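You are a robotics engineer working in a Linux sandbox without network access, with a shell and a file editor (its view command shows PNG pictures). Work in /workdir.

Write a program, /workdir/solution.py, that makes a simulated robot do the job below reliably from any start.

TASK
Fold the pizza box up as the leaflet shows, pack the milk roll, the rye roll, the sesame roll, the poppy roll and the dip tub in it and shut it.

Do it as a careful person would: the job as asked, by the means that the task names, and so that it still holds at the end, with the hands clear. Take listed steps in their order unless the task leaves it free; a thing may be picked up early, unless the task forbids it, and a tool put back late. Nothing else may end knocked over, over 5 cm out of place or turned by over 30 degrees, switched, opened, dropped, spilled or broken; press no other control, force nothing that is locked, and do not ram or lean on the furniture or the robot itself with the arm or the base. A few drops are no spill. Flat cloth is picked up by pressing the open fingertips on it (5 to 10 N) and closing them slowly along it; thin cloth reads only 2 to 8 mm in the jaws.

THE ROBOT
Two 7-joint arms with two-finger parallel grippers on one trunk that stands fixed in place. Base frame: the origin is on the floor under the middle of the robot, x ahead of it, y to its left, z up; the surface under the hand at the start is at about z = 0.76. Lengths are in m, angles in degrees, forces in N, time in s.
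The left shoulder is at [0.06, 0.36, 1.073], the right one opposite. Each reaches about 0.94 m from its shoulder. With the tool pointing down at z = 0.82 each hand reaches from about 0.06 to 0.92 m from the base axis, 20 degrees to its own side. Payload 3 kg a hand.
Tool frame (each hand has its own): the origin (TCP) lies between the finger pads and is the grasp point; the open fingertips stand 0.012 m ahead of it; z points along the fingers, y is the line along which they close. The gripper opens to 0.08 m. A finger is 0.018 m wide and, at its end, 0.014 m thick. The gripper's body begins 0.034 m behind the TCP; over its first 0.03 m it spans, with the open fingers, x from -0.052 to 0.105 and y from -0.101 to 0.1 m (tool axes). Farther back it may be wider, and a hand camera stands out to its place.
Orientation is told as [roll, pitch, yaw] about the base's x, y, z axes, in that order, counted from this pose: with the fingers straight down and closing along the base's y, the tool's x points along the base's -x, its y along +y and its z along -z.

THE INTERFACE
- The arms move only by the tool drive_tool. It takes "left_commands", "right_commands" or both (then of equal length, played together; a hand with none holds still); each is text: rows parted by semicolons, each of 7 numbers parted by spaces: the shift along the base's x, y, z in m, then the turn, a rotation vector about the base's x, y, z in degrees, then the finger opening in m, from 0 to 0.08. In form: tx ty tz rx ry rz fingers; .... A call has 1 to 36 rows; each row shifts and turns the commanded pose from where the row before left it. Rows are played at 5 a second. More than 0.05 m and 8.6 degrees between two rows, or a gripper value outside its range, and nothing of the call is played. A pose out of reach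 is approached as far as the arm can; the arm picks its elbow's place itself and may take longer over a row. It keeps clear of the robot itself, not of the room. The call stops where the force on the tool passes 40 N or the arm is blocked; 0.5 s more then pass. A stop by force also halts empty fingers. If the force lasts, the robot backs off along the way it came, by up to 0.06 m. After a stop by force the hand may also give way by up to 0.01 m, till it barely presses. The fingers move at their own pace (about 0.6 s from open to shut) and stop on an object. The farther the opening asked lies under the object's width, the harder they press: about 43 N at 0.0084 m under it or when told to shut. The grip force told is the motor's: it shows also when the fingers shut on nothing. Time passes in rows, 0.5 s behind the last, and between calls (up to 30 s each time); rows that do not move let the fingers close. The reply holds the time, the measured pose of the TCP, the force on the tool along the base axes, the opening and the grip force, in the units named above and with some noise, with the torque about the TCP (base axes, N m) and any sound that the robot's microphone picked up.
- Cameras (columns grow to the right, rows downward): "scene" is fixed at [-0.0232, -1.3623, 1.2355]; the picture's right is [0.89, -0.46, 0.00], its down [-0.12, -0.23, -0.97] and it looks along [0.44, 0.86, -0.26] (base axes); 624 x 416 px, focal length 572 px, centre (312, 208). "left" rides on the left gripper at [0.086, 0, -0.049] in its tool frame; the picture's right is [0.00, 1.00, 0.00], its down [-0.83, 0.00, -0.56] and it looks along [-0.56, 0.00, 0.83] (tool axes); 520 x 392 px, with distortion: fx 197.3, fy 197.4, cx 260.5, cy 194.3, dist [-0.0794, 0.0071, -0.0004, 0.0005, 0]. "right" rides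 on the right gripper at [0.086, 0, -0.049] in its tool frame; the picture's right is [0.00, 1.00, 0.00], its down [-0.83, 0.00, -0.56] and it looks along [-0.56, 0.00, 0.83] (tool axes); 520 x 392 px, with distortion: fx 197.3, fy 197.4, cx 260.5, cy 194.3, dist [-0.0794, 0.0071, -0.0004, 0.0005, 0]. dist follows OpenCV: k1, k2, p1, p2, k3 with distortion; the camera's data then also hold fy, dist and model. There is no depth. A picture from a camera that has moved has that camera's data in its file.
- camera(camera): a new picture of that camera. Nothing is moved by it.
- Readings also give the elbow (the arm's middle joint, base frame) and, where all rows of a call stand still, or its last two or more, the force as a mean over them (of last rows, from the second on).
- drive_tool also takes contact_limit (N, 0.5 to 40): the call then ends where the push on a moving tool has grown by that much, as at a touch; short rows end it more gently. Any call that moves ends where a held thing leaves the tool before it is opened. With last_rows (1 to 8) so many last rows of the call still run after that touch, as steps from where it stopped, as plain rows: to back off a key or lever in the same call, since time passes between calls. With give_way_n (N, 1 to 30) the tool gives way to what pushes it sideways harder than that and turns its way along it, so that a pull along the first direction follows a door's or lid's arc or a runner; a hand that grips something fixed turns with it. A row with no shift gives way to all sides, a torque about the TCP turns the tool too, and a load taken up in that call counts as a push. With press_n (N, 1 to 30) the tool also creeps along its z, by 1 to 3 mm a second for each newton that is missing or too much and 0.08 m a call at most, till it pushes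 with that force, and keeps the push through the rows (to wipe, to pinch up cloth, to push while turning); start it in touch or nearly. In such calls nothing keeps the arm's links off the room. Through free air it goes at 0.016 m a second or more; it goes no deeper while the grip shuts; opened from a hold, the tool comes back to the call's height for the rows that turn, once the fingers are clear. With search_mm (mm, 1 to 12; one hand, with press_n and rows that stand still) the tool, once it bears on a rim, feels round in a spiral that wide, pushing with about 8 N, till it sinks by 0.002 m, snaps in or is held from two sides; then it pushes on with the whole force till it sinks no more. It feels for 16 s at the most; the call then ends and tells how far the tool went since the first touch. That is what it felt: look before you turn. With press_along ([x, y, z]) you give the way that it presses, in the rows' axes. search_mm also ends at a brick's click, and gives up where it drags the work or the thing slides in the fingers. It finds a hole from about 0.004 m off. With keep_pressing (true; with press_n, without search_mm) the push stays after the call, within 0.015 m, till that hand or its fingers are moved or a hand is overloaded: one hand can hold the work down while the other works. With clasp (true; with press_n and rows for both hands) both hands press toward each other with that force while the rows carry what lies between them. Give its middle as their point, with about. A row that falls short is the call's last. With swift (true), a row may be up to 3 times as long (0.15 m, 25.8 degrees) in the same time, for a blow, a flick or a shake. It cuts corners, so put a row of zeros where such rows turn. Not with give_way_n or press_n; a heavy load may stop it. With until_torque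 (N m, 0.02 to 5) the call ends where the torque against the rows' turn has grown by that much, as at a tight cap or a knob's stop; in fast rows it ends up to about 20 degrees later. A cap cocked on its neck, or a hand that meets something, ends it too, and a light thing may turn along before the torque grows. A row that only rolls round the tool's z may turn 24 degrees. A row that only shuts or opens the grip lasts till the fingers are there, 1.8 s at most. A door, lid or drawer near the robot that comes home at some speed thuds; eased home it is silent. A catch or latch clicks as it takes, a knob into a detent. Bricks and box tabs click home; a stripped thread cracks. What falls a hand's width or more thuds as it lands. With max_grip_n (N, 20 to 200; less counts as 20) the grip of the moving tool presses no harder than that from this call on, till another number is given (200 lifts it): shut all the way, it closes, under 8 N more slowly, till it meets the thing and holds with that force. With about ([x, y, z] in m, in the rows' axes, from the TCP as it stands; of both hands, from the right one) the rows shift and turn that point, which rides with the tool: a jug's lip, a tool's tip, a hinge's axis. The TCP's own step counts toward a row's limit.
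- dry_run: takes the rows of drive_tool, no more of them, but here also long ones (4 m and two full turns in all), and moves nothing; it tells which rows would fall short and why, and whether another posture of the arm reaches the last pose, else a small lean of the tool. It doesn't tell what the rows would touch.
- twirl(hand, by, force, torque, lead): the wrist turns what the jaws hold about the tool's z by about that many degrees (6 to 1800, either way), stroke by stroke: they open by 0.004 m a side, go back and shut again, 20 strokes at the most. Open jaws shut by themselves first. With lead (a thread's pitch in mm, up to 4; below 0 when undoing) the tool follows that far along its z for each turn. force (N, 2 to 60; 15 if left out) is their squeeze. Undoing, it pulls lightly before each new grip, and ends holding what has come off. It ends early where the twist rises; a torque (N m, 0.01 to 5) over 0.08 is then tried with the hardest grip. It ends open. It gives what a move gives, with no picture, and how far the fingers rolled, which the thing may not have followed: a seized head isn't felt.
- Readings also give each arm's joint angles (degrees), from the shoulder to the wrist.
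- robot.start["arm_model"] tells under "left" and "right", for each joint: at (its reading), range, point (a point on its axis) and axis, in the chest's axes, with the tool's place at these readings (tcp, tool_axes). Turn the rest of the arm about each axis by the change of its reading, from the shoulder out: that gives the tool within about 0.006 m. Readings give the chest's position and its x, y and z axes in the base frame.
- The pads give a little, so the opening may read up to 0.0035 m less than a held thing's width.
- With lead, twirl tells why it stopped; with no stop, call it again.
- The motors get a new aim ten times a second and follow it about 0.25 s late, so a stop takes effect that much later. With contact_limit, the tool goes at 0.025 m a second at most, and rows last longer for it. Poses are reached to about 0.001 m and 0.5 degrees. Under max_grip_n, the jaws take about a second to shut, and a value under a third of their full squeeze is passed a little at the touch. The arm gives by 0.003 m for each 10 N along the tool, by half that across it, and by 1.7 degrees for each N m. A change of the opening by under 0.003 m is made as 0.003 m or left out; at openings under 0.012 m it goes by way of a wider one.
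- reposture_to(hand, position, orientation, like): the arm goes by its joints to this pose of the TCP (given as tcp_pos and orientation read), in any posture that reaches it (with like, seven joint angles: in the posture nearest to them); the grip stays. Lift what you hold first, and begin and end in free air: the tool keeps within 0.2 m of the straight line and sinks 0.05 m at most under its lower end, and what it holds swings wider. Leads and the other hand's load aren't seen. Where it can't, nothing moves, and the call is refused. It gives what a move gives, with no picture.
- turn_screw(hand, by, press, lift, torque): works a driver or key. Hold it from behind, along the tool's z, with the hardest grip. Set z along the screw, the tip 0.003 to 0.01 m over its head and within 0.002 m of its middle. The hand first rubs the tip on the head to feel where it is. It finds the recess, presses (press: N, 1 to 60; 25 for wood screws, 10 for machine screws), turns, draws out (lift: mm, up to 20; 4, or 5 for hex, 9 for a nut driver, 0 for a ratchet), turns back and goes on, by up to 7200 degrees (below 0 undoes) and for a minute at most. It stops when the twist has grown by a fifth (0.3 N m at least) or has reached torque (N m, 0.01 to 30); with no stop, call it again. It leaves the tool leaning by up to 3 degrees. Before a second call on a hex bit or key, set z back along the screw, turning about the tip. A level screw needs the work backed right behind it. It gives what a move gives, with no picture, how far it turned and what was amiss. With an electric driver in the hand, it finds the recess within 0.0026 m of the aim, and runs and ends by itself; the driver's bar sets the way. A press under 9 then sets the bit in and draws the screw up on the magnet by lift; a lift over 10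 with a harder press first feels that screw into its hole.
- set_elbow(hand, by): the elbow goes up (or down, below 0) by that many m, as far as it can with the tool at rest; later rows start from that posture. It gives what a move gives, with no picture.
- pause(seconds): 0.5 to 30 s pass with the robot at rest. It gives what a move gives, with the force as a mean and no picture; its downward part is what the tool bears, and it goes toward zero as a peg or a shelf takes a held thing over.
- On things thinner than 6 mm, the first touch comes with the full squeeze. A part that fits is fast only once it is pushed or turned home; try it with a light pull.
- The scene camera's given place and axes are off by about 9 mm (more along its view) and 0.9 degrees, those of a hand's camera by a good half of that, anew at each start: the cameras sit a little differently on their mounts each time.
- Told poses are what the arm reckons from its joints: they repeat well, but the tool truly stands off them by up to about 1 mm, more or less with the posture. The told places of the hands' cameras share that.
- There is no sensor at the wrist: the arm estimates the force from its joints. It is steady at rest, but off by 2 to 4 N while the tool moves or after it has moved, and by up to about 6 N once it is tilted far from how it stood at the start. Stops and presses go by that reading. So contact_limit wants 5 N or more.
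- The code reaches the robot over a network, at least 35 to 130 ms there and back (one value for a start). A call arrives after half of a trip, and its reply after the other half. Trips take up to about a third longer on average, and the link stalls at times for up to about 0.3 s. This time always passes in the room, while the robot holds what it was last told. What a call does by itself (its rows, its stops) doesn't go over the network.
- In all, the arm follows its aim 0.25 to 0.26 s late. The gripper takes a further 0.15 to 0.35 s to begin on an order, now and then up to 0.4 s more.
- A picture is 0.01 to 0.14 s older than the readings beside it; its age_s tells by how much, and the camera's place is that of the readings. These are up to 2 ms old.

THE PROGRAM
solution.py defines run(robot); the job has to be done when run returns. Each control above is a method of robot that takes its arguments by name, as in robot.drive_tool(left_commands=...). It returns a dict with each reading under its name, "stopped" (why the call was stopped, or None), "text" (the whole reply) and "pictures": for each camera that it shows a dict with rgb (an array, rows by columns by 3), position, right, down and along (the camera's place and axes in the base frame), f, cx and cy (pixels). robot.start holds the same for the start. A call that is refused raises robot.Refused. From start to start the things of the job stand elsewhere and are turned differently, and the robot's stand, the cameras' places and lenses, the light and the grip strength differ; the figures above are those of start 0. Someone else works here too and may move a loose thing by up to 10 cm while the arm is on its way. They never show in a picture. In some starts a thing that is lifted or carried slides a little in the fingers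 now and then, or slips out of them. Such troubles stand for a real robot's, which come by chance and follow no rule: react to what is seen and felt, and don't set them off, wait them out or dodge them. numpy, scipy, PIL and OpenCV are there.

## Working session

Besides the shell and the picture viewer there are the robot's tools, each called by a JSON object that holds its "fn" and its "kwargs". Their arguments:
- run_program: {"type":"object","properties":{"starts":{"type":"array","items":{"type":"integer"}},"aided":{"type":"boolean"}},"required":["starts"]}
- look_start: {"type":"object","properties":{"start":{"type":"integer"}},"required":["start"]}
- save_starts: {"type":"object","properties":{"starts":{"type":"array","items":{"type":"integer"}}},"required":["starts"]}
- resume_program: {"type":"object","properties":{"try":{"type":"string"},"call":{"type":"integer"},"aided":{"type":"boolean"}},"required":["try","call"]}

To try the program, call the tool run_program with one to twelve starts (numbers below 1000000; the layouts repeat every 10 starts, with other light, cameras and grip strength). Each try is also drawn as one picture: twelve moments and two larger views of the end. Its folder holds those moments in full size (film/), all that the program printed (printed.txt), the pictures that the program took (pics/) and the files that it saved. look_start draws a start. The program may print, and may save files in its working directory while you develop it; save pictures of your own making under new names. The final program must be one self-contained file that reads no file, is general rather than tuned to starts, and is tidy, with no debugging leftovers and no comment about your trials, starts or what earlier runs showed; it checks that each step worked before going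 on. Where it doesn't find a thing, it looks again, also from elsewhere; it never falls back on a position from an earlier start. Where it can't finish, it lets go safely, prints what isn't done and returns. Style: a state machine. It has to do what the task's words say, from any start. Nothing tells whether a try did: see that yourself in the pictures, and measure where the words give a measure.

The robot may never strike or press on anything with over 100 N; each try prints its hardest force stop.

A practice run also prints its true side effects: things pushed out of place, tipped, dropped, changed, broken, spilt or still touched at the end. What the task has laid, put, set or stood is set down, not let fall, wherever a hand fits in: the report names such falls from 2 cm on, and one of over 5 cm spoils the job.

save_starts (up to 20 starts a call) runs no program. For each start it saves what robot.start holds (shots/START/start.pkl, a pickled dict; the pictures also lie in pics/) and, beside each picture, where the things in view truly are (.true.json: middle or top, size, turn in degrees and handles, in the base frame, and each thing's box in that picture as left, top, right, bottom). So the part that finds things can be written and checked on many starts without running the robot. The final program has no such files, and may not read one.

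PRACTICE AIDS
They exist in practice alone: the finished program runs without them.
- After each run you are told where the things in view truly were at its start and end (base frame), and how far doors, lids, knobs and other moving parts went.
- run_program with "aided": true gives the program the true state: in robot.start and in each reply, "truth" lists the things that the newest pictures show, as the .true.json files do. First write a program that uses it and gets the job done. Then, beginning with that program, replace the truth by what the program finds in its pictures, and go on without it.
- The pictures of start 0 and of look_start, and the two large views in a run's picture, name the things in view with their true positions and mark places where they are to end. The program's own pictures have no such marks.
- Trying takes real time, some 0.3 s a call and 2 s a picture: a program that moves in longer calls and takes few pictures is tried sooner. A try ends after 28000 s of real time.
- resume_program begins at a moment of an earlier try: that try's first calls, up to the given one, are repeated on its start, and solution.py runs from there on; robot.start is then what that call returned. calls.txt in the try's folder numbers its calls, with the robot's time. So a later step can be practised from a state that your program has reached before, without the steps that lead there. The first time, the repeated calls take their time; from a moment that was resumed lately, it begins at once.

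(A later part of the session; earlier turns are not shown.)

View /workdir/tmp/a.png

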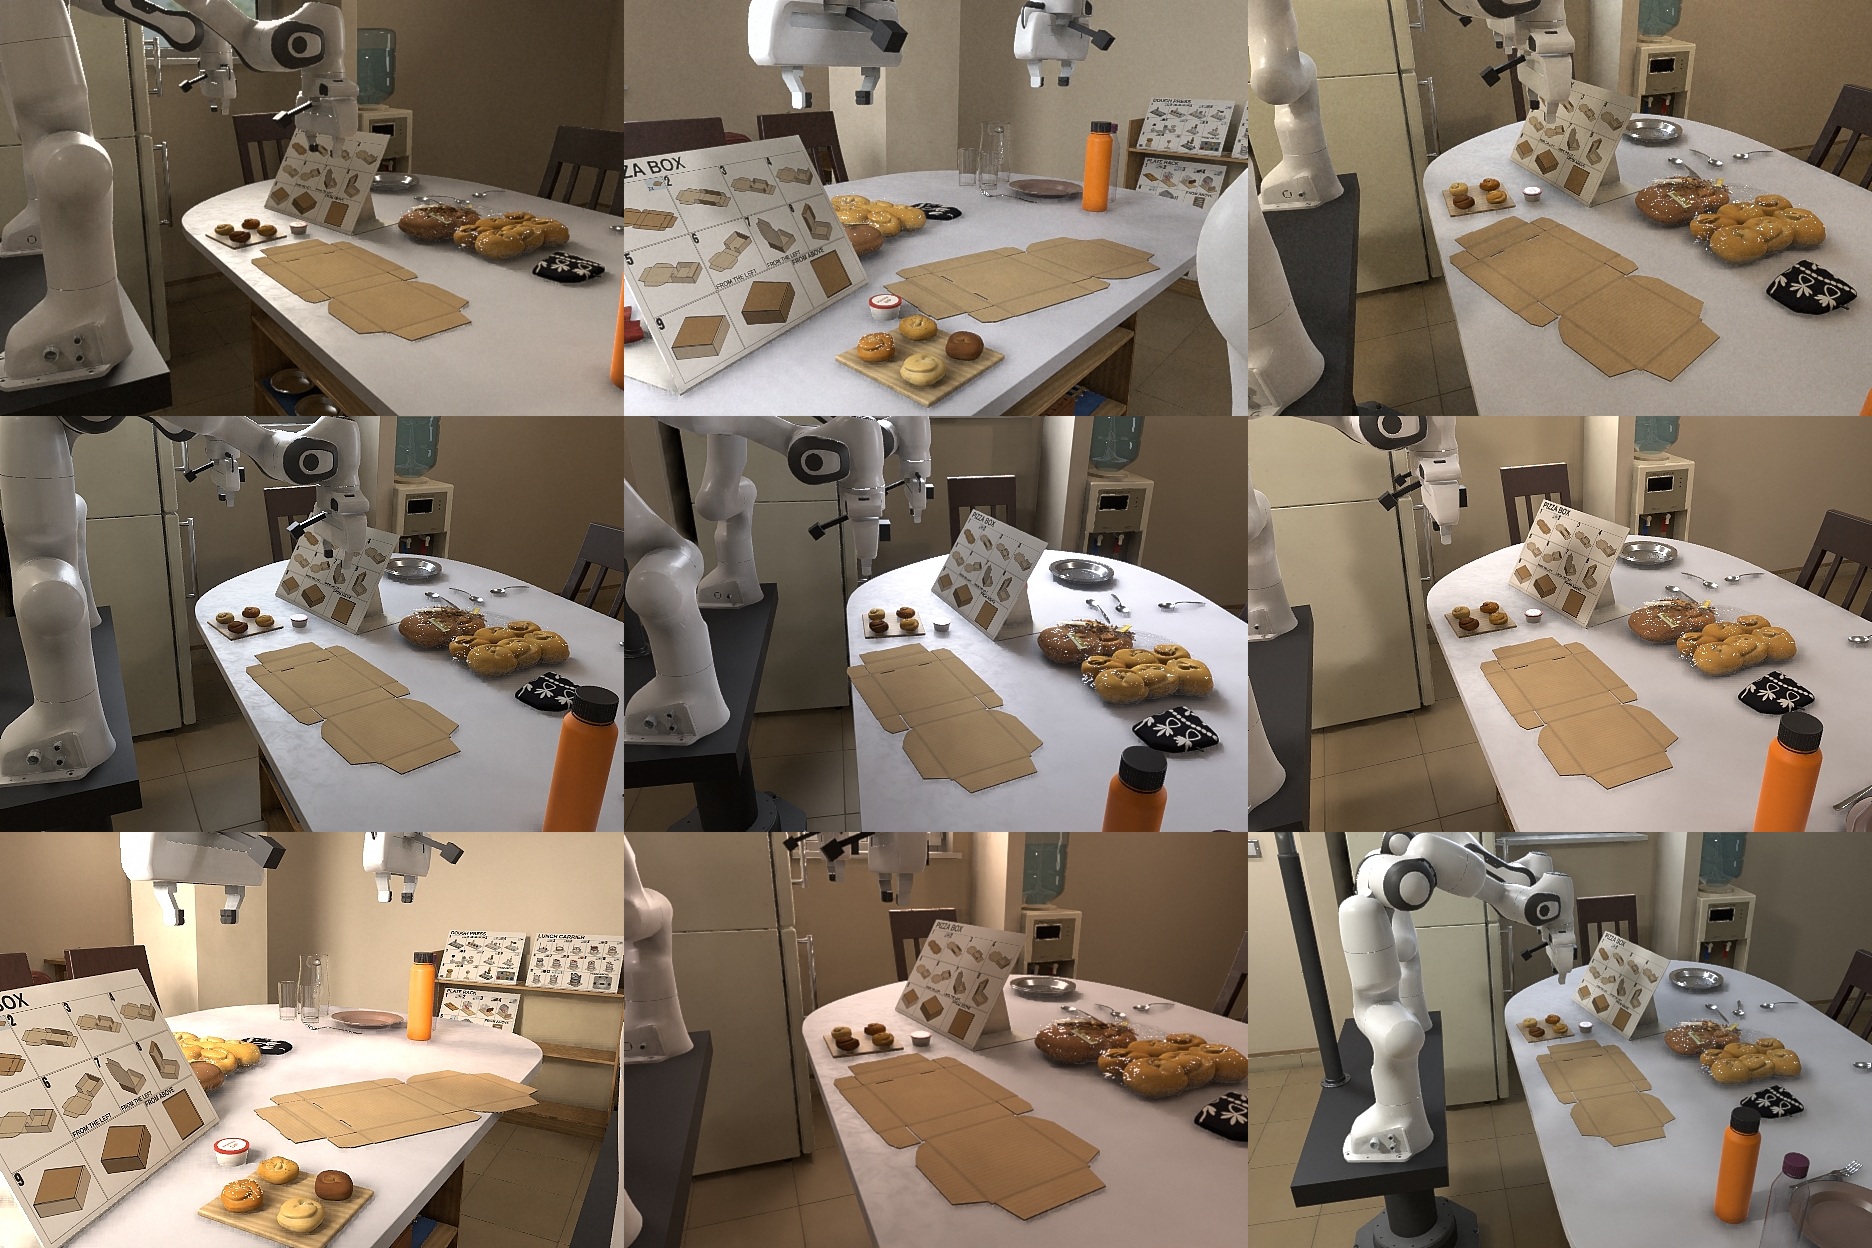

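View /workdir/tmp/b.png

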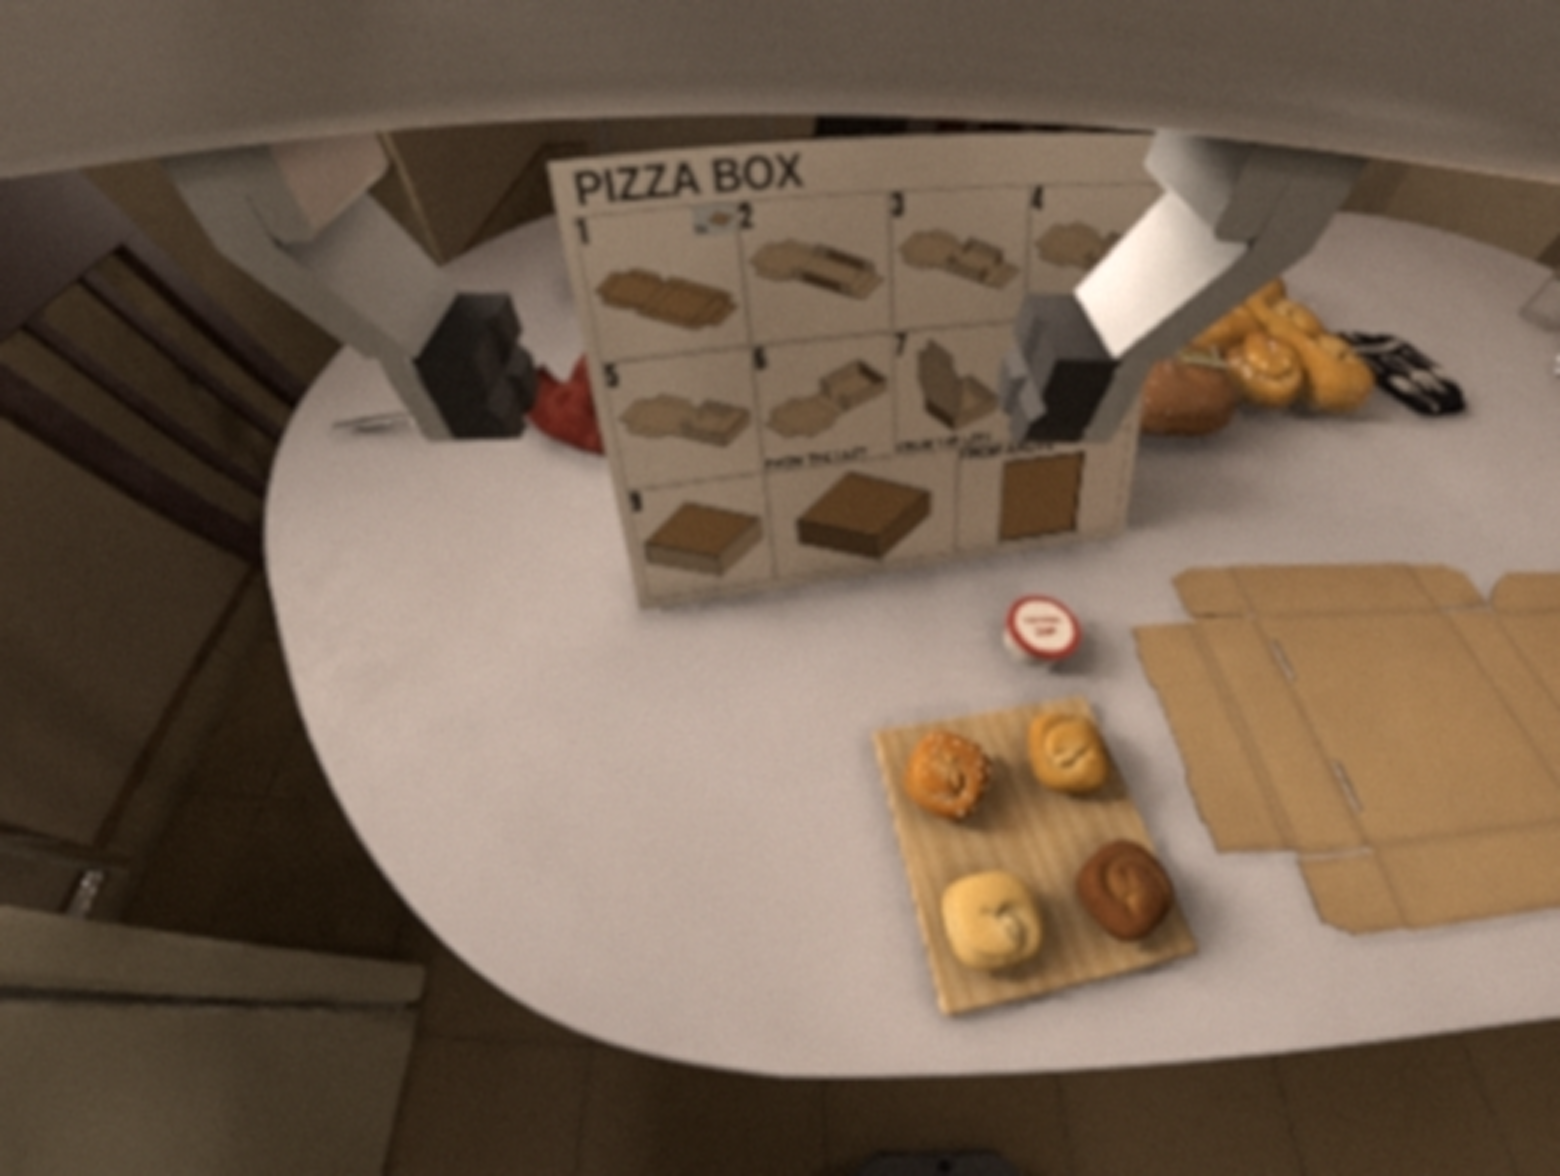

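View /workdir/tmp/c.png

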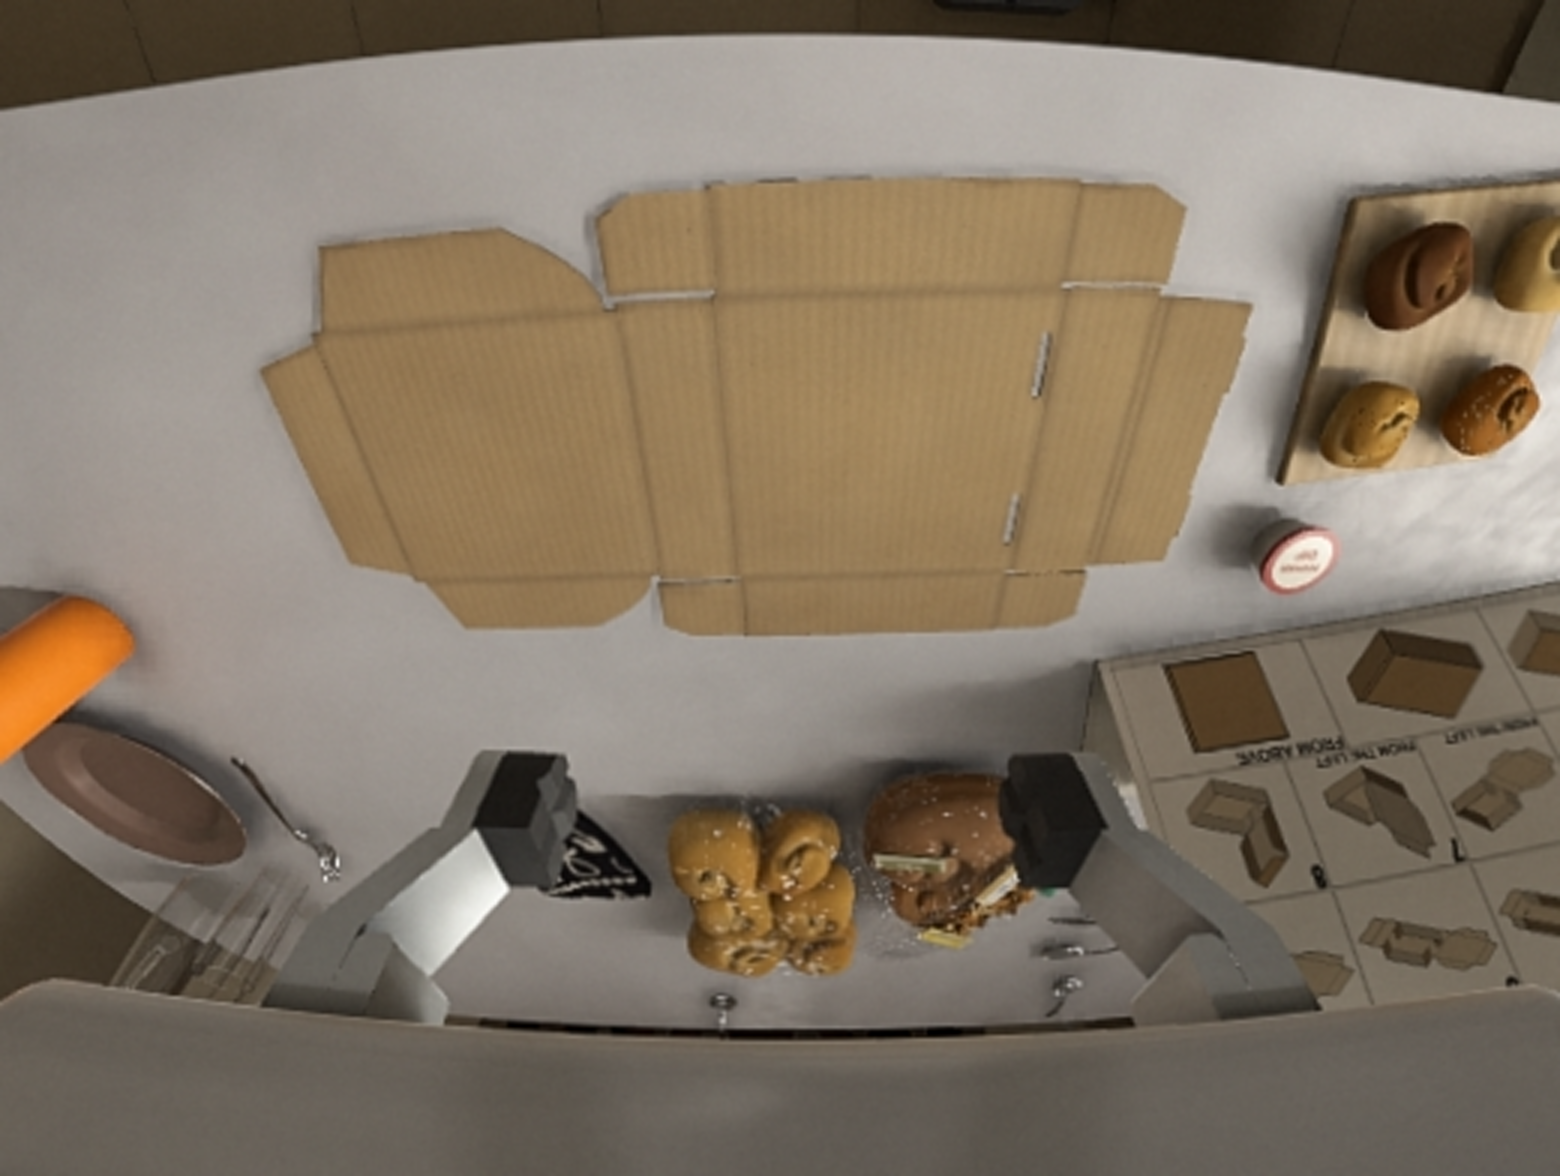

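```bash
cd /workdir; python3 -c "
import json,pickle,numpy as np
for i in range(20):
    T={}
    for c in ['scene','left','right']:
        for t in json.load(open(f'shots/{i}/pics/000_{c}.true.json'))['things']: T[t['name']]=t
    d=pickle.load(open(f'shots/{i}/start.pkl','rb'))
    print(i,'box',T['pizza box']['centre'],T['pizza box']['yaw'],T['pizza box']['size'],'L',d['left_tcp_pos'],'R',d['right_tcp_pos'],d['chest position'])
    if i<10:
      for n in ['milk roll','rye roll','sesame roll','poppy roll','dip tub']:
        if n in T: print('     ',n,T[n]['centre'],T[n]['yaw'],T[n]['size'])
      print('    ',[k for k in T if not k.startswith('pizza') and k not in ['milk roll','rye roll','sesame roll','poppy roll','dip tub']])
    if i in (0,1,6):
        for k in T:
            if k.startswith('pizza'): print(T[k])
"
```

```text
0 box [0.604, -0.255, 0.761] -178.0 [0.183, 0.193, 0.003] L [0.5216, 0.2361, 1.1009] R [0.5565, -0.3137, 1.052] [-0.0001, 0.0, 1.0731]
      milk roll [0.475, 0.112, 0.782] -80.0 [0.054, 0.05, 0.027]
      rye roll [0.489, 0.03, 0.781] -55.0 [0.054, 0.05, 0.027]
      sesame roll [0.56, 0.127, 0.781] -30.0 [0.054, 0.05, 0.026]
      poppy roll [0.574, 0.044, 0.781] -5.0 [0.054, 0.05, 0.027]
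      dip tub [0.669, 0.04, 0.773] -88.0 [0.053, 0.053, 0.026]
     []
{'name': 'pizza box', 'centre': [0.604, -0.255, 0.761], 'size': [0.183, 0.193, 0.003], 'yaw': -178.0, 'tilt': 0, 'foot_top_z': [0.76, 0.763], 'box': [237, 94, 358, 193]}
{'name': 'pizza box inside', 'top': [0.604, -0.256, 0.763], 'size': [0.156, 0.156], 'yaw': -178.0}
{'name': 'pizza box back wall', 'centre': [0.608, -0.378, 0.761], 'moves': 'turns', 'axis': [-1.0, -0.03, 0.0], 'pivot': [0.607, -0.351, 0.761], 'now': -0.0, 'shut_open': [90.0, 0.0], 'box': [204, 99, 245, 193]}
{'name': 'pizza box right side', 'centre': [0.486, -0.258, 0.761], 'moves': 'turns', 'axis': [-0.03, 1.0, 0.0], 'pivot': [0.512, -0.258, 0.761], 'now': 0.0, 'shut_open': [90.0, 0.0], 'box': [235, 57, 363, 101]}
{'name': 'pizza box right back ear', 'centre': [0.49, -0.381, 0.761], 'handles': [[0.495, -0.403, 0.761]], 'moves': 'turns', 'axis': [-1.0, -0.03, 0.0], 'pivot': [0.488, -0.352, 0.761], 'now': 0.0, 'shut_open': [90.0, 0.0], 'box': [198, 63, 239, 99]}
{'name': 'pizza box left side', 'centre': [0.722, -0.251, 0.761], 'moves': 'turns', 'axis': [0.03, -1.0, 0.0], 'pivot': [0.695, -0.252, 0.761], 'now': 0.0, 'shut_open': [90.0, 0.0], 'box': [247, 190, 336, 212]}
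{'name': 'pizza box left back ear', 'centre': [0.726, -0.373, 0.761], 'handles': [[0.716, -0.396, 0.761]], 'moves': 'turns', 'axis': [-1.0, -0.03, 0.0], 'pivot': [0.725, -0.344, 0.761], 'now': 0.0, 'shut_open': [90.0, 0.0], 'box': [219, 193, 248, 212]}
{'name': 'pizza box front wall', 'centre': [0.6, -0.131, 0.761], 'moves': 'turns', 'axis': [1.0, 0.03, 0.0], 'pivot': [0.601, -0.158, 0.761], 'now': -0.0, 'shut_open': [90.0, 0.0], 'box': [335, 93, 390, 191]}
{'name': 'pizza box lid', 'centre': [0.612, -0.496, 0.761], 'moves': 'turns', 'axis': [-1.0, -0.03, 0.0], 'pivot': [0.609, -0.404, 0.761], 'now': 0.0, 'shut_open': [90.0, 0.0], 'box': [102, 102, 221, 194]}
{'name': 'pizza box right front ear', 'centre': [0.482, -0.136, 0.761], 'handles': [[0.485, -0.113, 0.761]], 'moves': 'turns', 'axis': [1.0, 0.03, 0.0], 'pivot': [0.482, -0.165, 0.761], 'now': -0.0, 'shut_open': [90.0, 0.0], 'box': [352, 59, 398, 96]}
{'name': 'pizza box right lid wing', 'centre': [0.504, -0.503, 0.761], 'handles': [[0.488, -0.516, 0.761]], 'moves': 'turns', 'axis': [-0.03, 1.0, 0.0], 'pivot': [0.525, -0.499, 0.761], 'now': 0.0, 'shut_open': [90.0, 0.0], 'box': [104, 74, 202, 111]}
1 box [0.627, -0.153, 0.761] 165.0 [0.183, 0.193, 0.003] L [0.5973, 0.2614, 1.113] R [0.5819, -0.2187, 1.1311] [0.0, -0.0001, 1.0729]
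      milk roll [0.487, 0.222, 0.782] -90.0 [0.054, 0.05, 0.027]
      rye roll [0.487, 0.138, 0.781] -65.0 [0.054, 0.05, 0.027]
      sesame roll [0.573, 0.222, 0.781] -40.0 [0.054, 0.05, 0.026]
      poppy roll [0.573, 0.138, 0.781] -15.0 [0.054, 0.05, 0.027]
      dip tub [0.671, 0.11, 0.773] -81.0 [0.053, 0.053, 0.026]
     ['bread board']
{'name': 'pizza box', 'centre': [0.627, -0.153, 0.761], 'size': [0.183, 0.193, 0.003], 'yaw': 165.0, 'tilt': 0, 'foot_top_z': [0.76, 0.763], 'box': [238, 79, 349, 182]}
{'name': 'pizza box inside', 'top': [0.627, -0.155, 0.763], 'size': [0.156, 0.156], 'yaw': 165.0}
{'name': 'pizza box leaflet', 'centre': [0.83, 0.26, 0.893], 'size': [0.42, 0.193, 0.265], 'yaw': -75.0, 'tilt': 0, 'foot_top_z': [0.76, 1.025], 'box': [349, 161, 541, 326]}
{'name': 'pizza box back wall', 'centre': [0.596, -0.273, 0.761], 'moves': 'turns', 'axis': [-0.97, 0.25, 0.0], 'pivot': [0.603, -0.247, 0.761], 'now': -0.0, 'shut_open': [90.0, 0.0], 'box': [215, 71, 255, 164]}
{'name': 'pizza box right back ear', 'centre': [0.482, -0.242, 0.761], 'handles': [[0.48, -0.265, 0.761]], 'moves': 'turns', 'axis': [-0.97, 0.25, 0.0], 'pivot': [0.489, -0.214, 0.761], 'now': 0.0, 'shut_open': [90.0, 0.0], 'box': [226, 43, 265, 78]}
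{'name': 'pizza box right side', 'centre': [0.513, -0.124, 0.761], 'moves': 'turns', 'axis': [0.25, 0.97, 0.0], 'pivot': [0.538, -0.13, 0.761], 'now': 0.0, 'shut_open': [90.0, 0.0], 'box': [257, 48, 360, 107]}
{'name': 'pizza box left back ear', 'centre': [0.711, -0.302, 0.761], 'handles': [[0.695, -0.321, 0.761]], 'moves': 'turns', 'axis': [-0.97, 0.25, 0.0], 'pivot': [0.719, -0.273, 0.761], 'now': 0.0, 'shut_open': [90.0, 0.0], 'box': [212, 159, 239, 182]}
{'name': 'pizza box left side', 'centre': [0.741, -0.183, 0.761], 'moves': 'turns', 'axis': [-0.25, -0.97, 0.0], 'pivot': [0.716, -0.176, 0.761], 'now': 0.0, 'shut_open': [90.0, 0.0], 'box': [235, 164, 312, 198]}
{'name': 'pizza box lid', 'centre': [0.567, -0.387, 0.761], 'moves': 'turns', 'axis': [-0.97, 0.25, 0.0], 'pivot': [0.589, -0.298, 0.761], 'now': 0.0, 'shut_open': [90.0, 0.0], 'box': [125, 46, 228, 158]}
{'name': 'pizza box right lid wing', 'centre': [0.461, -0.363, 0.761], 'handles': [[0.443, -0.371, 0.761]], 'moves': 'turns', 'axis': [0.25, 0.97, 0.0], 'pivot': [0.482, -0.365, 0.761], 'now': 0.0, 'shut_open': [90.0, 0.0], 'box': [132, 20, 226, 77]}
2 box [0.549, -0.22, 0.761] -157.0 [0.183, 0.193, 0.003] L [0.5928, 0.2193, 1.1396] R [0.559, -0.2058, 1.0864] [0.0, -0.0, 1.0729]
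      milk roll [0.437, 0.172, 0.782] -90.0 [0.054, 0.05, 0.027]
      rye roll [0.437, 0.088, 0.781] -65.0 [0.054, 0.05, 0.027]
      sesame roll [0.523, 0.172, 0.781] -40.0 [0.054, 0.05, 0.026]
      poppy roll [0.523, 0.088, 0.781] -15.0 [0.054, 0.05, 0.027]
      dip tub [0.621, 0.085, 0.773] -82.0 [0.053, 0.053, 0.026]
     []
3 box [0.608, -0.288, 0.761] -171.0 [0.183, 0.193, 0.003] L [0.4943, 0.1583, 1.1226] R [0.6262, -0.3064, 1.0622] [-0.0, -0.0, 1.0729]
      milk roll [0.47, 0.145, 0.782] -77.0 [0.054, 0.05, 0.027]
      rye roll [0.488, 0.063, 0.781] -52.0 [0.054, 0.05, 0.027]
      sesame roll [0.554, 0.164, 0.781] -27.0 [0.054, 0.05, 0.026]
      poppy roll [0.572, 0.082, 0.781] -2.0 [0.054, 0.05, 0.027]
      dip tub [0.671, 0.062, 0.773] -99.0 [0.053, 0.053, 0.026]
     []
4 box [0.563, -0.32, 0.761] -164.0 [0.183, 0.193, 0.003] L [0.6113, 0.1469, 1.0578] R [0.442, -0.3476, 1.0834] [-0.0, 0.0, 1.0731]
      milk roll [0.487, 0.072, 0.782] -90.0 [0.054, 0.05, 0.027]
      rye roll [0.487, -0.012, 0.781] -65.0 [0.054, 0.05, 0.027]
      sesame roll [0.573, 0.072, 0.781] -40.0 [0.054, 0.05, 0.026]
      poppy roll [0.573, -0.012, 0.781] -15.0 [0.054, 0.05, 0.027]
      dip tub [0.666, -0.011, 0.773] -77.0 [0.053, 0.053, 0.026]
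     ['bread board']
5 box [0.717, -0.247, 0.761] -176.0 [0.183, 0.193, 0.003] L [0.5576, 0.2752, 1.0848] R [0.4838, -0.2427, 1.1505] [0.0, 0.0, 1.073]
      milk roll [0.582, 0.175, 0.782] -87.0 [0.054, 0.05, 0.027]
      rye roll [0.587, 0.092, 0.781] -62.0 [0.054, 0.05, 0.027]
      sesame roll [0.668, 0.18, 0.781] -37.0 [0.054, 0.05, 0.026]
      poppy roll [0.672, 0.096, 0.781] -12.0 [0.054, 0.05, 0.027]
      dip tub [0.775, 0.09, 0.773] -90.0 [0.053, 0.053, 0.026]
     ['bread board']
6 box [0.552, -0.187, 0.761] 150.0 [0.183, 0.193, 0.003] L [0.5752, 0.2421, 1.1235] R [0.5176, -0.1816, 1.1549] [-0.0, -0.0001, 1.0731]
      milk roll [0.435, 0.242, 0.782] -88.0 [0.054, 0.05, 0.027]
      rye roll [0.439, 0.158, 0.781] -63.0 [0.054, 0.05, 0.027]
      sesame roll [0.521, 0.246, 0.781] -38.0 [0.054, 0.05, 0.026]
      poppy roll [0.525, 0.162, 0.781] -13.0 [0.054, 0.05, 0.027]
      dip tub [0.625, 0.14, 0.773] -90.0 [0.053, 0.053, 0.026]
     ['bread board']
{'name': 'pizza box', 'centre': [0.552, -0.187, 0.761], 'size': [0.183, 0.193, 0.003], 'yaw': 150.0, 'tilt': 0, 'foot_top_z': [0.76, 0.763], 'box': [201, 63, 317, 180]}
{'name': 'pizza box inside', 'top': [0.551, -0.189, 0.763], 'size': [0.156, 0.156], 'yaw': 150.0}
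{'name': 'pizza box leaflet', 'centre': [0.78, 0.26, 0.893], 'size': [0.42, 0.193, 0.265], 'yaw': -75.0, 'tilt': 0, 'foot_top_z': [0.76, 1.025], 'box': [335, 163, 541, 324]}
{'name': 'pizza box right side', 'centre': [0.449, -0.129, 0.761], 'moves': 'turns', 'axis': [0.49, 0.87, 0.0], 'pivot': [0.473, -0.142, 0.761], 'now': 0.0, 'shut_open': [90.0, 0.0], 'box': [236, 36, 333, 114]}
{'name': 'pizza box back wall', 'centre': [0.491, -0.295, 0.761], 'moves': 'turns', 'axis': [-0.87, 0.49, 0.0], 'pivot': [0.505, -0.271, 0.761], 'now': -0.0, 'shut_open': [90.0, 0.0], 'box': [178, 47, 236, 144]}
{'name': 'pizza box front wall', 'centre': [0.613, -0.08, 0.761], 'moves': 'turns', 'axis': [0.87, -0.49, 0.0], 'pivot': [0.6, -0.103, 0.761], 'now': -0.0, 'shut_open': [90.0, 0.0], 'box': [273, 114, 338, 189]}
{'name': 'pizza box right back ear', 'centre': [0.389, -0.236, 0.761], 'handles': [[0.382, -0.258, 0.761]], 'moves': 'turns', 'axis': [-0.87, 0.49, 0.0], 'pivot': [0.403, -0.21, 0.761], 'now': 0.0, 'shut_open': [90.0, 0.0], 'box': [208, 22, 249, 63]}
{'name': 'pizza box left side', 'centre': [0.655, -0.246, 0.761], 'moves': 'turns', 'axis': [-0.49, -0.87, 0.0], 'pivot': [0.632, -0.232, 0.761], 'now': 0.0, 'shut_open': [90.0, 0.0], 'box': [194, 145, 271, 194]}
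{'name': 'pizza box right front ear', 'centre': [0.51, -0.023, 0.761], 'handles': [[0.525, -0.005, 0.761]], 'moves': 'turns', 'axis': [0.87, -0.49, 0.0], 'pivot': [0.495, -0.048, 0.761], 'now': -0.0, 'shut_open': [90.0, 0.0], 'box': [317, 92, 351, 127]}
{'name': 'pizza box wall top', 'centre': [0.628, -0.054, 0.761], 'moves': 'turns', 'axis': [0.87, -0.49, 0.0], 'pivot': [0.626, -0.057, 0.761], 'now': -0.0, 'shut_open': [90.0, 0.0], 'box': [290, 128, 339, 189]}
7 box [0.586, -0.151, 0.761] -171.0 [0.183, 0.193, 0.003] L [0.4949, 0.2042, 1.1546] R [0.5193, -0.1915, 1.1296] [-0.0, 0.0001, 1.0731]
      milk roll [0.487, 0.222, 0.782] -90.0 [0.054, 0.05, 0.027]
      rye roll [0.487, 0.138, 0.781] -65.0 [0.054, 0.05, 0.027]
      sesame roll [0.573, 0.222, 0.781] -40.0 [0.054, 0.05, 0.026]
      poppy roll [0.573, 0.138, 0.781] -15.0 [0.054, 0.05, 0.027]
      dip tub [0.667, 0.129, 0.773] -85.0 [0.053, 0.053, 0.026]
     ['bread board']
8 box [0.614, -0.148, 0.761] -175.0 [0.183, 0.193, 0.003] L [0.5574, 0.3765, 1.0574] R [0.5217, -0.1075, 1.0727] [-0.0001, 0.0, 1.073]
      milk roll [0.479, 0.215, 0.782] -83.0 [0.054, 0.05, 0.027]
      rye roll [0.49, 0.132, 0.781] -58.0 [0.054, 0.05, 0.027]
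      sesame roll [0.564, 0.226, 0.781] -33.0 [0.054, 0.05, 0.026]
      poppy roll [0.575, 0.143, 0.781] -8.0 [0.054, 0.05, 0.027]
      dip tub [0.668, 0.147, 0.773] -91.0 [0.053, 0.053, 0.026]
     ['bread board']
9 box [0.676, -0.15, 0.761] -165.0 [0.183, 0.193, 0.003] L [0.5685, 0.2198, 1.1444] R [0.5932, -0.2336, 1.1134] [-0.0, 0.0001, 1.073]
      milk roll [0.584, 0.204, 0.782] -92.0 [0.054, 0.05, 0.027]
      rye roll [0.581, 0.12, 0.781] -67.0 [0.054, 0.05, 0.027]
      sesame roll [0.67, 0.201, 0.781] -42.0 [0.054, 0.05, 0.026]
      poppy roll [0.667, 0.117, 0.781] -17.0 [0.054, 0.05, 0.027]
      dip tub [0.766, 0.132, 0.773] -91.0 [0.053, 0.053, 0.026]
     ['bread board']
10 box [0.604, -0.254, 0.761] -178.0 [0.183, 0.193, 0.003] L [0.5082, 0.2511, 1.0687] R [0.4875, -0.242, 1.0747] [0.0001, -0.0, 1.0728]
11 box [0.627, -0.153, 0.761] 165.0 [0.183, 0.193, 0.003] L [0.5047, 0.3234, 1.1452] R [0.6495, -0.1826, 1.1149] [-0.0001, 0.0001, 1.0731]
12 box [0.549, -0.22, 0.761] -157.0 [0.183, 0.193, 0.003] L [0.5801, 0.1742, 1.0586] R [0.6316, -0.2667, 1.0934] [-0.0001, -0.0002, 1.0728]
13 box [0.608, -0.288, 0.761] -171.0 [0.183, 0.193, 0.003] L [0.6402, 0.2204, 1.129] R [0.6141, -0.2789, 1.1132] [0.0001, -0.0001, 1.0729]
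14 box [0.563, -0.32, 0.761] -164.0 [0.183, 0.193, 0.003] L [0.4159, 0.5826, 1.1365] R [0.5243, -0.3974, 1.0623] [-0.0001, 0.0001, 1.0731]
15 box [0.717, -0.247, 0.761] -176.0 [0.183, 0.193, 0.003] L [0.5359, 0.2403, 1.1005] R [0.5273, -0.2225, 1.1385] [0.0001, 0.0002, 1.0731]
16 box [0.552, -0.187, 0.761] 150.0 [0.183, 0.193, 0.003] L [0.5384, 0.2433, 1.1017] R [0.5998, -0.1937, 1.1507] [0.0001, -0.0001, 1.0733]
17 box [0.586, -0.151, 0.761] -171.0 [0.183, 0.193, 0.003] L [0.5642, 0.3604, 1.1098] R [0.5883, -0.2135, 1.1438] [0.0002, 0.0001, 1.0731]
18 box [0.614, -0.149, 0.761] -175.0 [0.183, 0.193, 0.003] L [0.4772, 0.2926, 1.064] R [0.56, -0.124, 1.1559] [0.0002, -0.0, 1.0732]
19 box [0.676, -0.15, 0.761] -165.0 [0.183, 0.193, 0.003] L [0.5392, 0.2378, 1.0586] R [0.5905, -0.1605, 1.0609] [-0.0, -0.0001, 1.073]
```

{"fn": "look_start", "kwargs": {"start": 6}}

```text
time_s: 0.0
left_tcp_pos: [0.5752, 0.2421, 1.1235]
left_orientation: [0.0, 0.0, 0.1]
left_contact_force: [0.0, 0.0, 0.0]
left_ft_torque: [0.0, 0.0, 0.0]
left_gripper_width: 0.0799
left_finger_force: 0.0
left_joint angles: [8.0, -5.2, 4.8, 116.8, 0.5, 68.4, 12.6]
left_elbow: [0.1118, 0.346, 1.395]
right_tcp_pos: [0.5176, -0.1816, 1.1549]
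right_orientation: [0.0, 0.0, 0.0]
right_contact_force: [0.0, 0.0, 0.0]
right_ft_torque: [0.0, 0.0, 0.0]
right_gripper_width: 0.0799
right_finger_force: 0.0
right_joint angles: [13.7, -12.6, 7.0, 120.0, 1.6, 72.4, 20.0]
right_elbow: [0.0692, -0.3479, 1.399]
chest position: [-0.0, -0.0001, 1.0731]
chest axes: [[1.0, 0.0004, 0.0], [-0.0004, 1.0, 0.0], [0.0, 0.0, 1.0]]
pictures: runs/002_start6/pics/000_scene.png, runs/002_start6/pics/000_right.png, runs/002_start6/pics/000_left.png
```

View /workdir/runs/002_start6/pics/000_right.png

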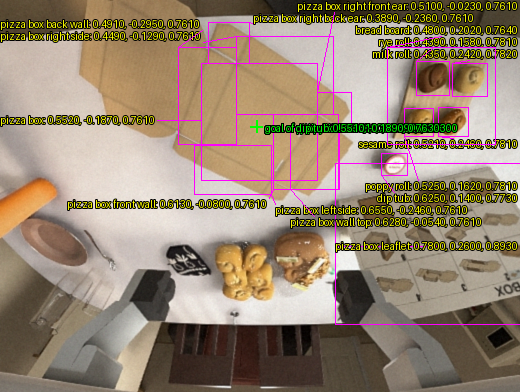

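```bash
cd /workdir; python3 -c "
import cv2,numpy as np
ims=[cv2.imread(f'shots/{i}/pics/000_right.png') for i in range(12)]
print([i.shape for i in ims])
ims=[cv2.resize(i,(520,392)) for i in ims]
cv2.imwrite('tmp/a.png',np.vstack([np.hstack(ims[0:4]),np.hstack(ims[4:8]),np.hstack(ims[8:12])]))
"; python3 -c "
import json,pickle,numpy as np
for i in range(20):
    T={}
    for c in ['scene','left','right']:
        for t in json.load(open(f'shots/{i}/pics/000_{c}.true.json'))['things']: T[t['name']]=t
    print(i,[(k,T[k]['centre'],T[k]['size'],T[k]['yaw']) for k in T if k in ('pizza box leaflet','bread board')])
    d=pickle.load(open(f'shots/{i}/start.pkl','rb'))
    print('    ',[ (d[c]['f'],d[c]['cx'],d[c]['cy'],list(d[c].get('dist',[]))[:2]) for c in ('left','right')])
"
```

```text
[(392, 520, 3), (392, 520, 3), (392, 520, 3), (392, 520, 3), (392, 520, 3), (392, 520, 3), (392, 520, 3), (392, 520, 3), (392, 520, 3), (392, 520, 3), (392, 520, 3), (392, 520, 3)]
0 []Traceback (most recent call last):
  File "<string>", line 9, in <module>
    print('    ',[ (d[c]['f'],d[c]['cx'],d[c]['cy'],list(d[c].get('dist',[]))[:2]) for c in ('left','right')])
                    ~^^^
KeyError: 'left'
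```

View /workdir/tmp/a.png

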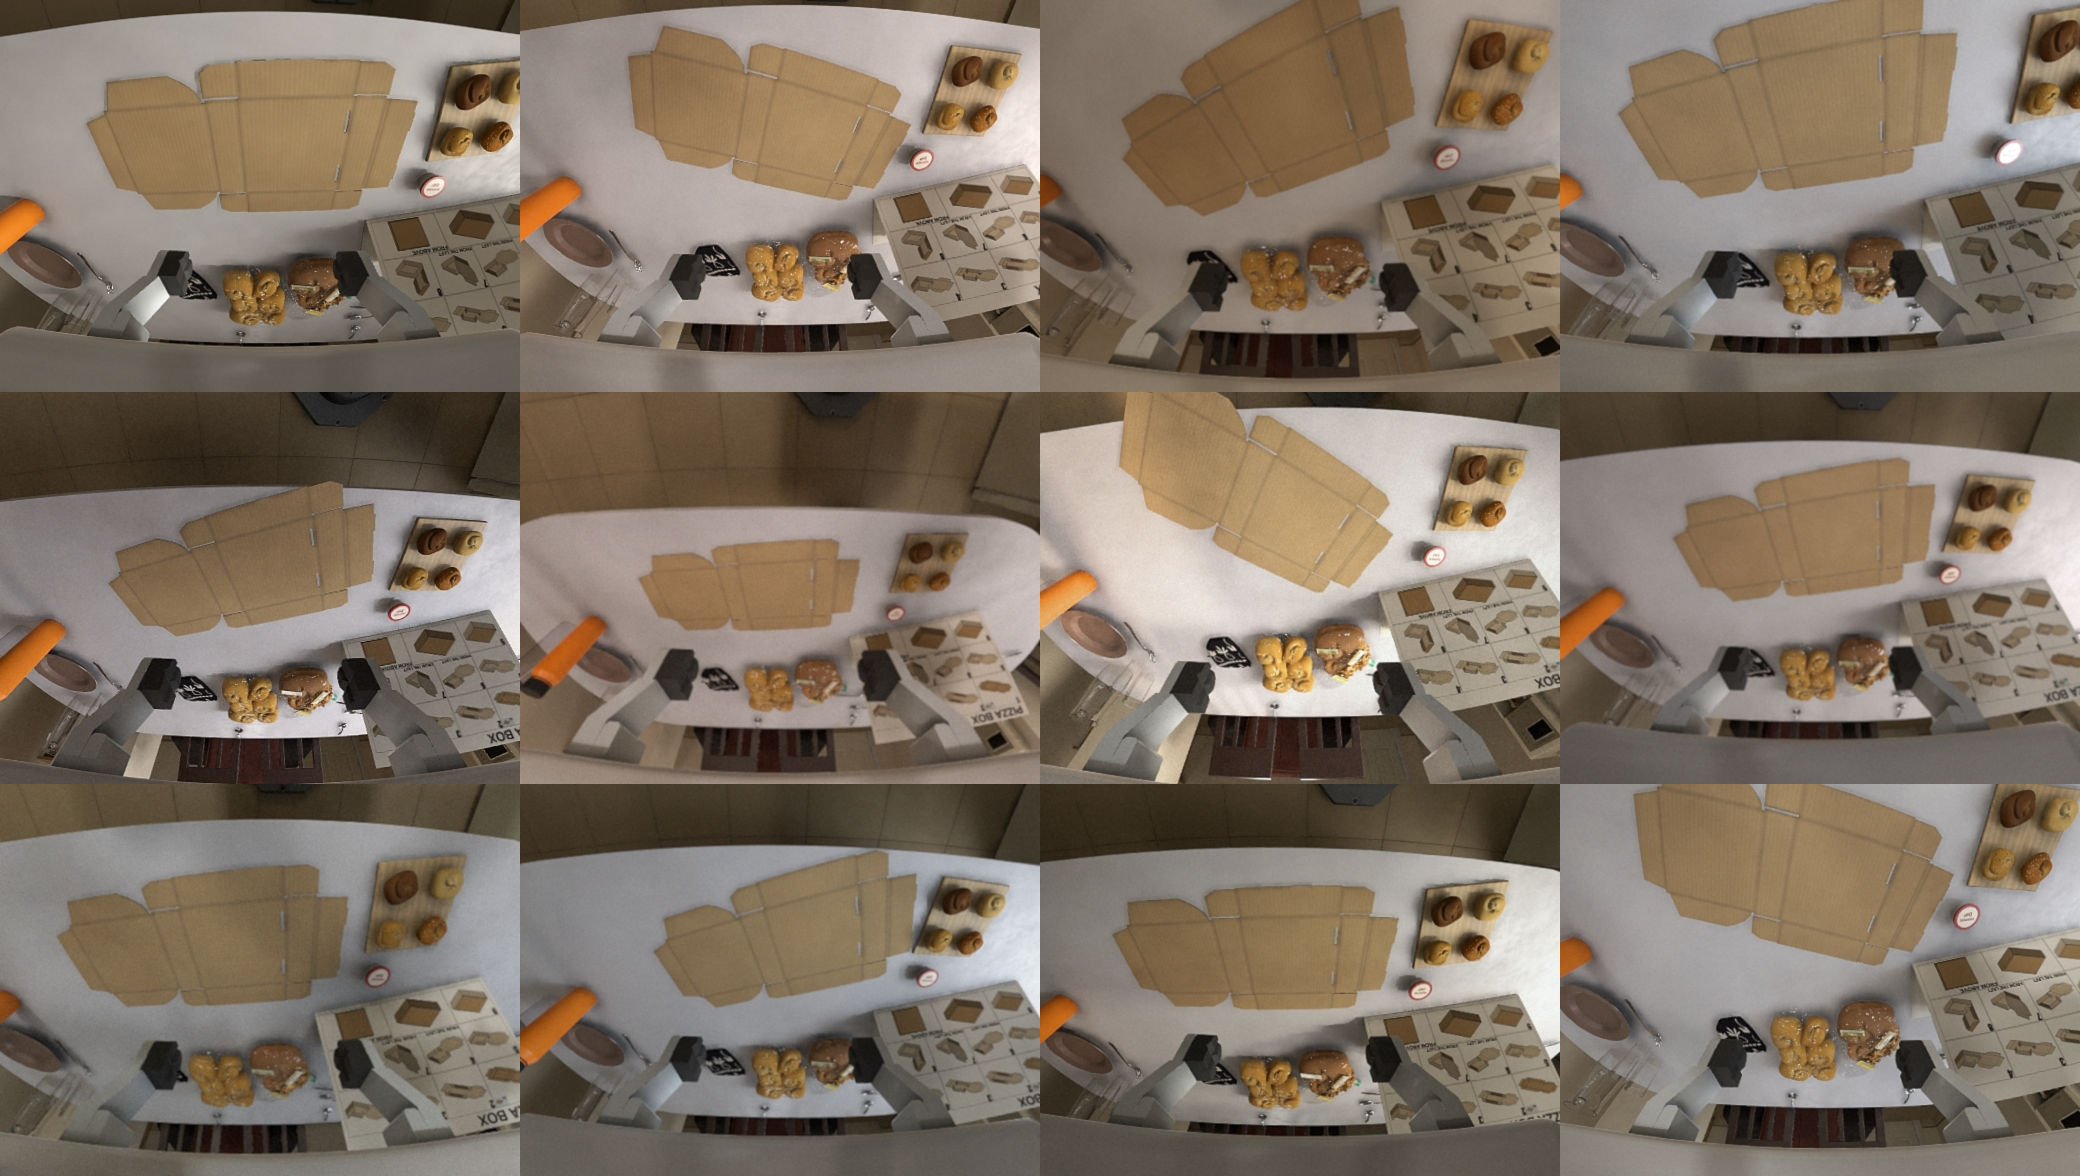

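```bash
mkdir -p /workdir/dev && cd /workdir/dev && cat > lib0.py <<'EOF'
import json, pickle
import numpy as np, cv2
from scipy.spatial.transform import Rotation as Rot

R0 = np.diag([-1.0, 1.0, -1.0])
def rpy(r, p, y): return Rot.from_euler('xyz', [r, p, y], degrees=True).as_matrix() @ R0
def rot(axis, deg):
    a = np.array(axis, float); return Rot.from_rotvec(a / np.linalg.norm(a) * np.radians(deg)).as_matrix()
V = lambda *a: np.array(a, float)

class Bot:
    def __init__(s, robot):
        s.r = robot; s.last = robot.start; s.n = 0
        s.w = {h: min(0.08, max(0.0, s.last[h + '_gripper_width'])) for h in ('left', 'right')}
        for h in s.w:
            if s.w[h] < 0.002: s.w[h] = 0.0
    def pose(s, h): return np.array(s.last[h + '_tcp_pos']), rpy(*s.last[h + '_orientation'])
    def rows(s, h, way, step, turn):
        p, R = s.pose(h); w = s.w[h]; out = []
        for q, Q, ww in way:
            q = p if q is None else np.array(q, float); Q = R if Q is None else Q; w = w if ww is None else ww
            rv = Rot.from_matrix(Q @ R.T).as_rotvec(degrees=True)
            n = max(1, int(np.ceil(max(np.linalg.norm(q - p) / step, np.linalg.norm(rv) / turn))))
            out += [list((q - p) / n) + list(rv / n) + [w]] * n
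            p, R = q, Q
        s.w[h] = w
        return out
    def play(s, rows, **kw):
        n = max(len(v) for v in rows.values())
        for h in rows: rows[h] = rows[h] + [[0] * 6 + [s.w[h]]] * (n - len(rows[h]))
        for i in range(0, n, 36):
            a = {h + '_commands': '; '.join(' '.join('%.5f' % x for x in r) for r in v[i:i + 36]) for h, v in rows.items()}
            s.last = s.r.drive_tool(**a, **kw)
            if s.last['stopped']:
                print('STOPPED', s.last['stopped']); break
        return s.last
    def path(s, h, way, step=0.04, turn=8, **kw): return s.play({h: s.rows(h, way, step, turn)}, **kw)
    def go(s, h, p=None, R=None, w=None, **kw): return s.path(h, [(p, R, w)], **kw)
    def pic(s, cam, name=None):
        r = s.r.camera(camera=cam); P = r['pictures'][cam]
        if name:
            pickle.dump((P, {k: v for k, v in r.items() if k != 'pictures'}), open(name + '.pkl', 'wb'))
        return P
EOF
cat > e1.py <<'EOF'

def run(robot):
    b = Bot(robot)
    print(json.dumps(robot.start.get('truth')))
    print([m for m in dir(robot) if not m.startswith('_')])
    c = V(0.78, 0.26, 0.893)
    u = V(np.cos(np.radians(15)), np.sin(np.radians(15)), 0); l = V(-u[1], u[0], 0)
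    R = rpy(0, -35, 15)
    k = 0
    for dz, du in ((0.13, -0.075), (0.05, -0.115)):
        for dl in (0.13, 0.0, -0.13):
            r = b.go('left', c + du * u + dl * l + V(0, 0, dz + 0.03), R, 0.08, contact_limit=None) if False else b.go('left', c + du * u + dl * l + V(0, 0, dz + 0.03), R, 0.08)
            if k == 0: print(r['text']); print(r.keys()); print(json.dumps(r.get('truth')))
            b.pic('left', 'leaf%d' % k); k += 1
    b.go('left', V(0.45, 0.3, 1.1), rpy(0, 0, 0))
    k = 0
    for y in (-0.1, -0.25, -0.4):
        b.go('right', V(0.55 + 0.5 * (y + 0.187) + 0.08, y, 0.95), rpy(0, 25, -30))
        r = b.pic('right', 'blank%d' % k); k += 1
    r = robot.camera(camera='right')
    print(r['text']); print(json.dumps(r.get('truth')))
    b.pic('scene')
EOF
cat lib0.py e1.py > ../solution.py
```

```text
(no output)
```

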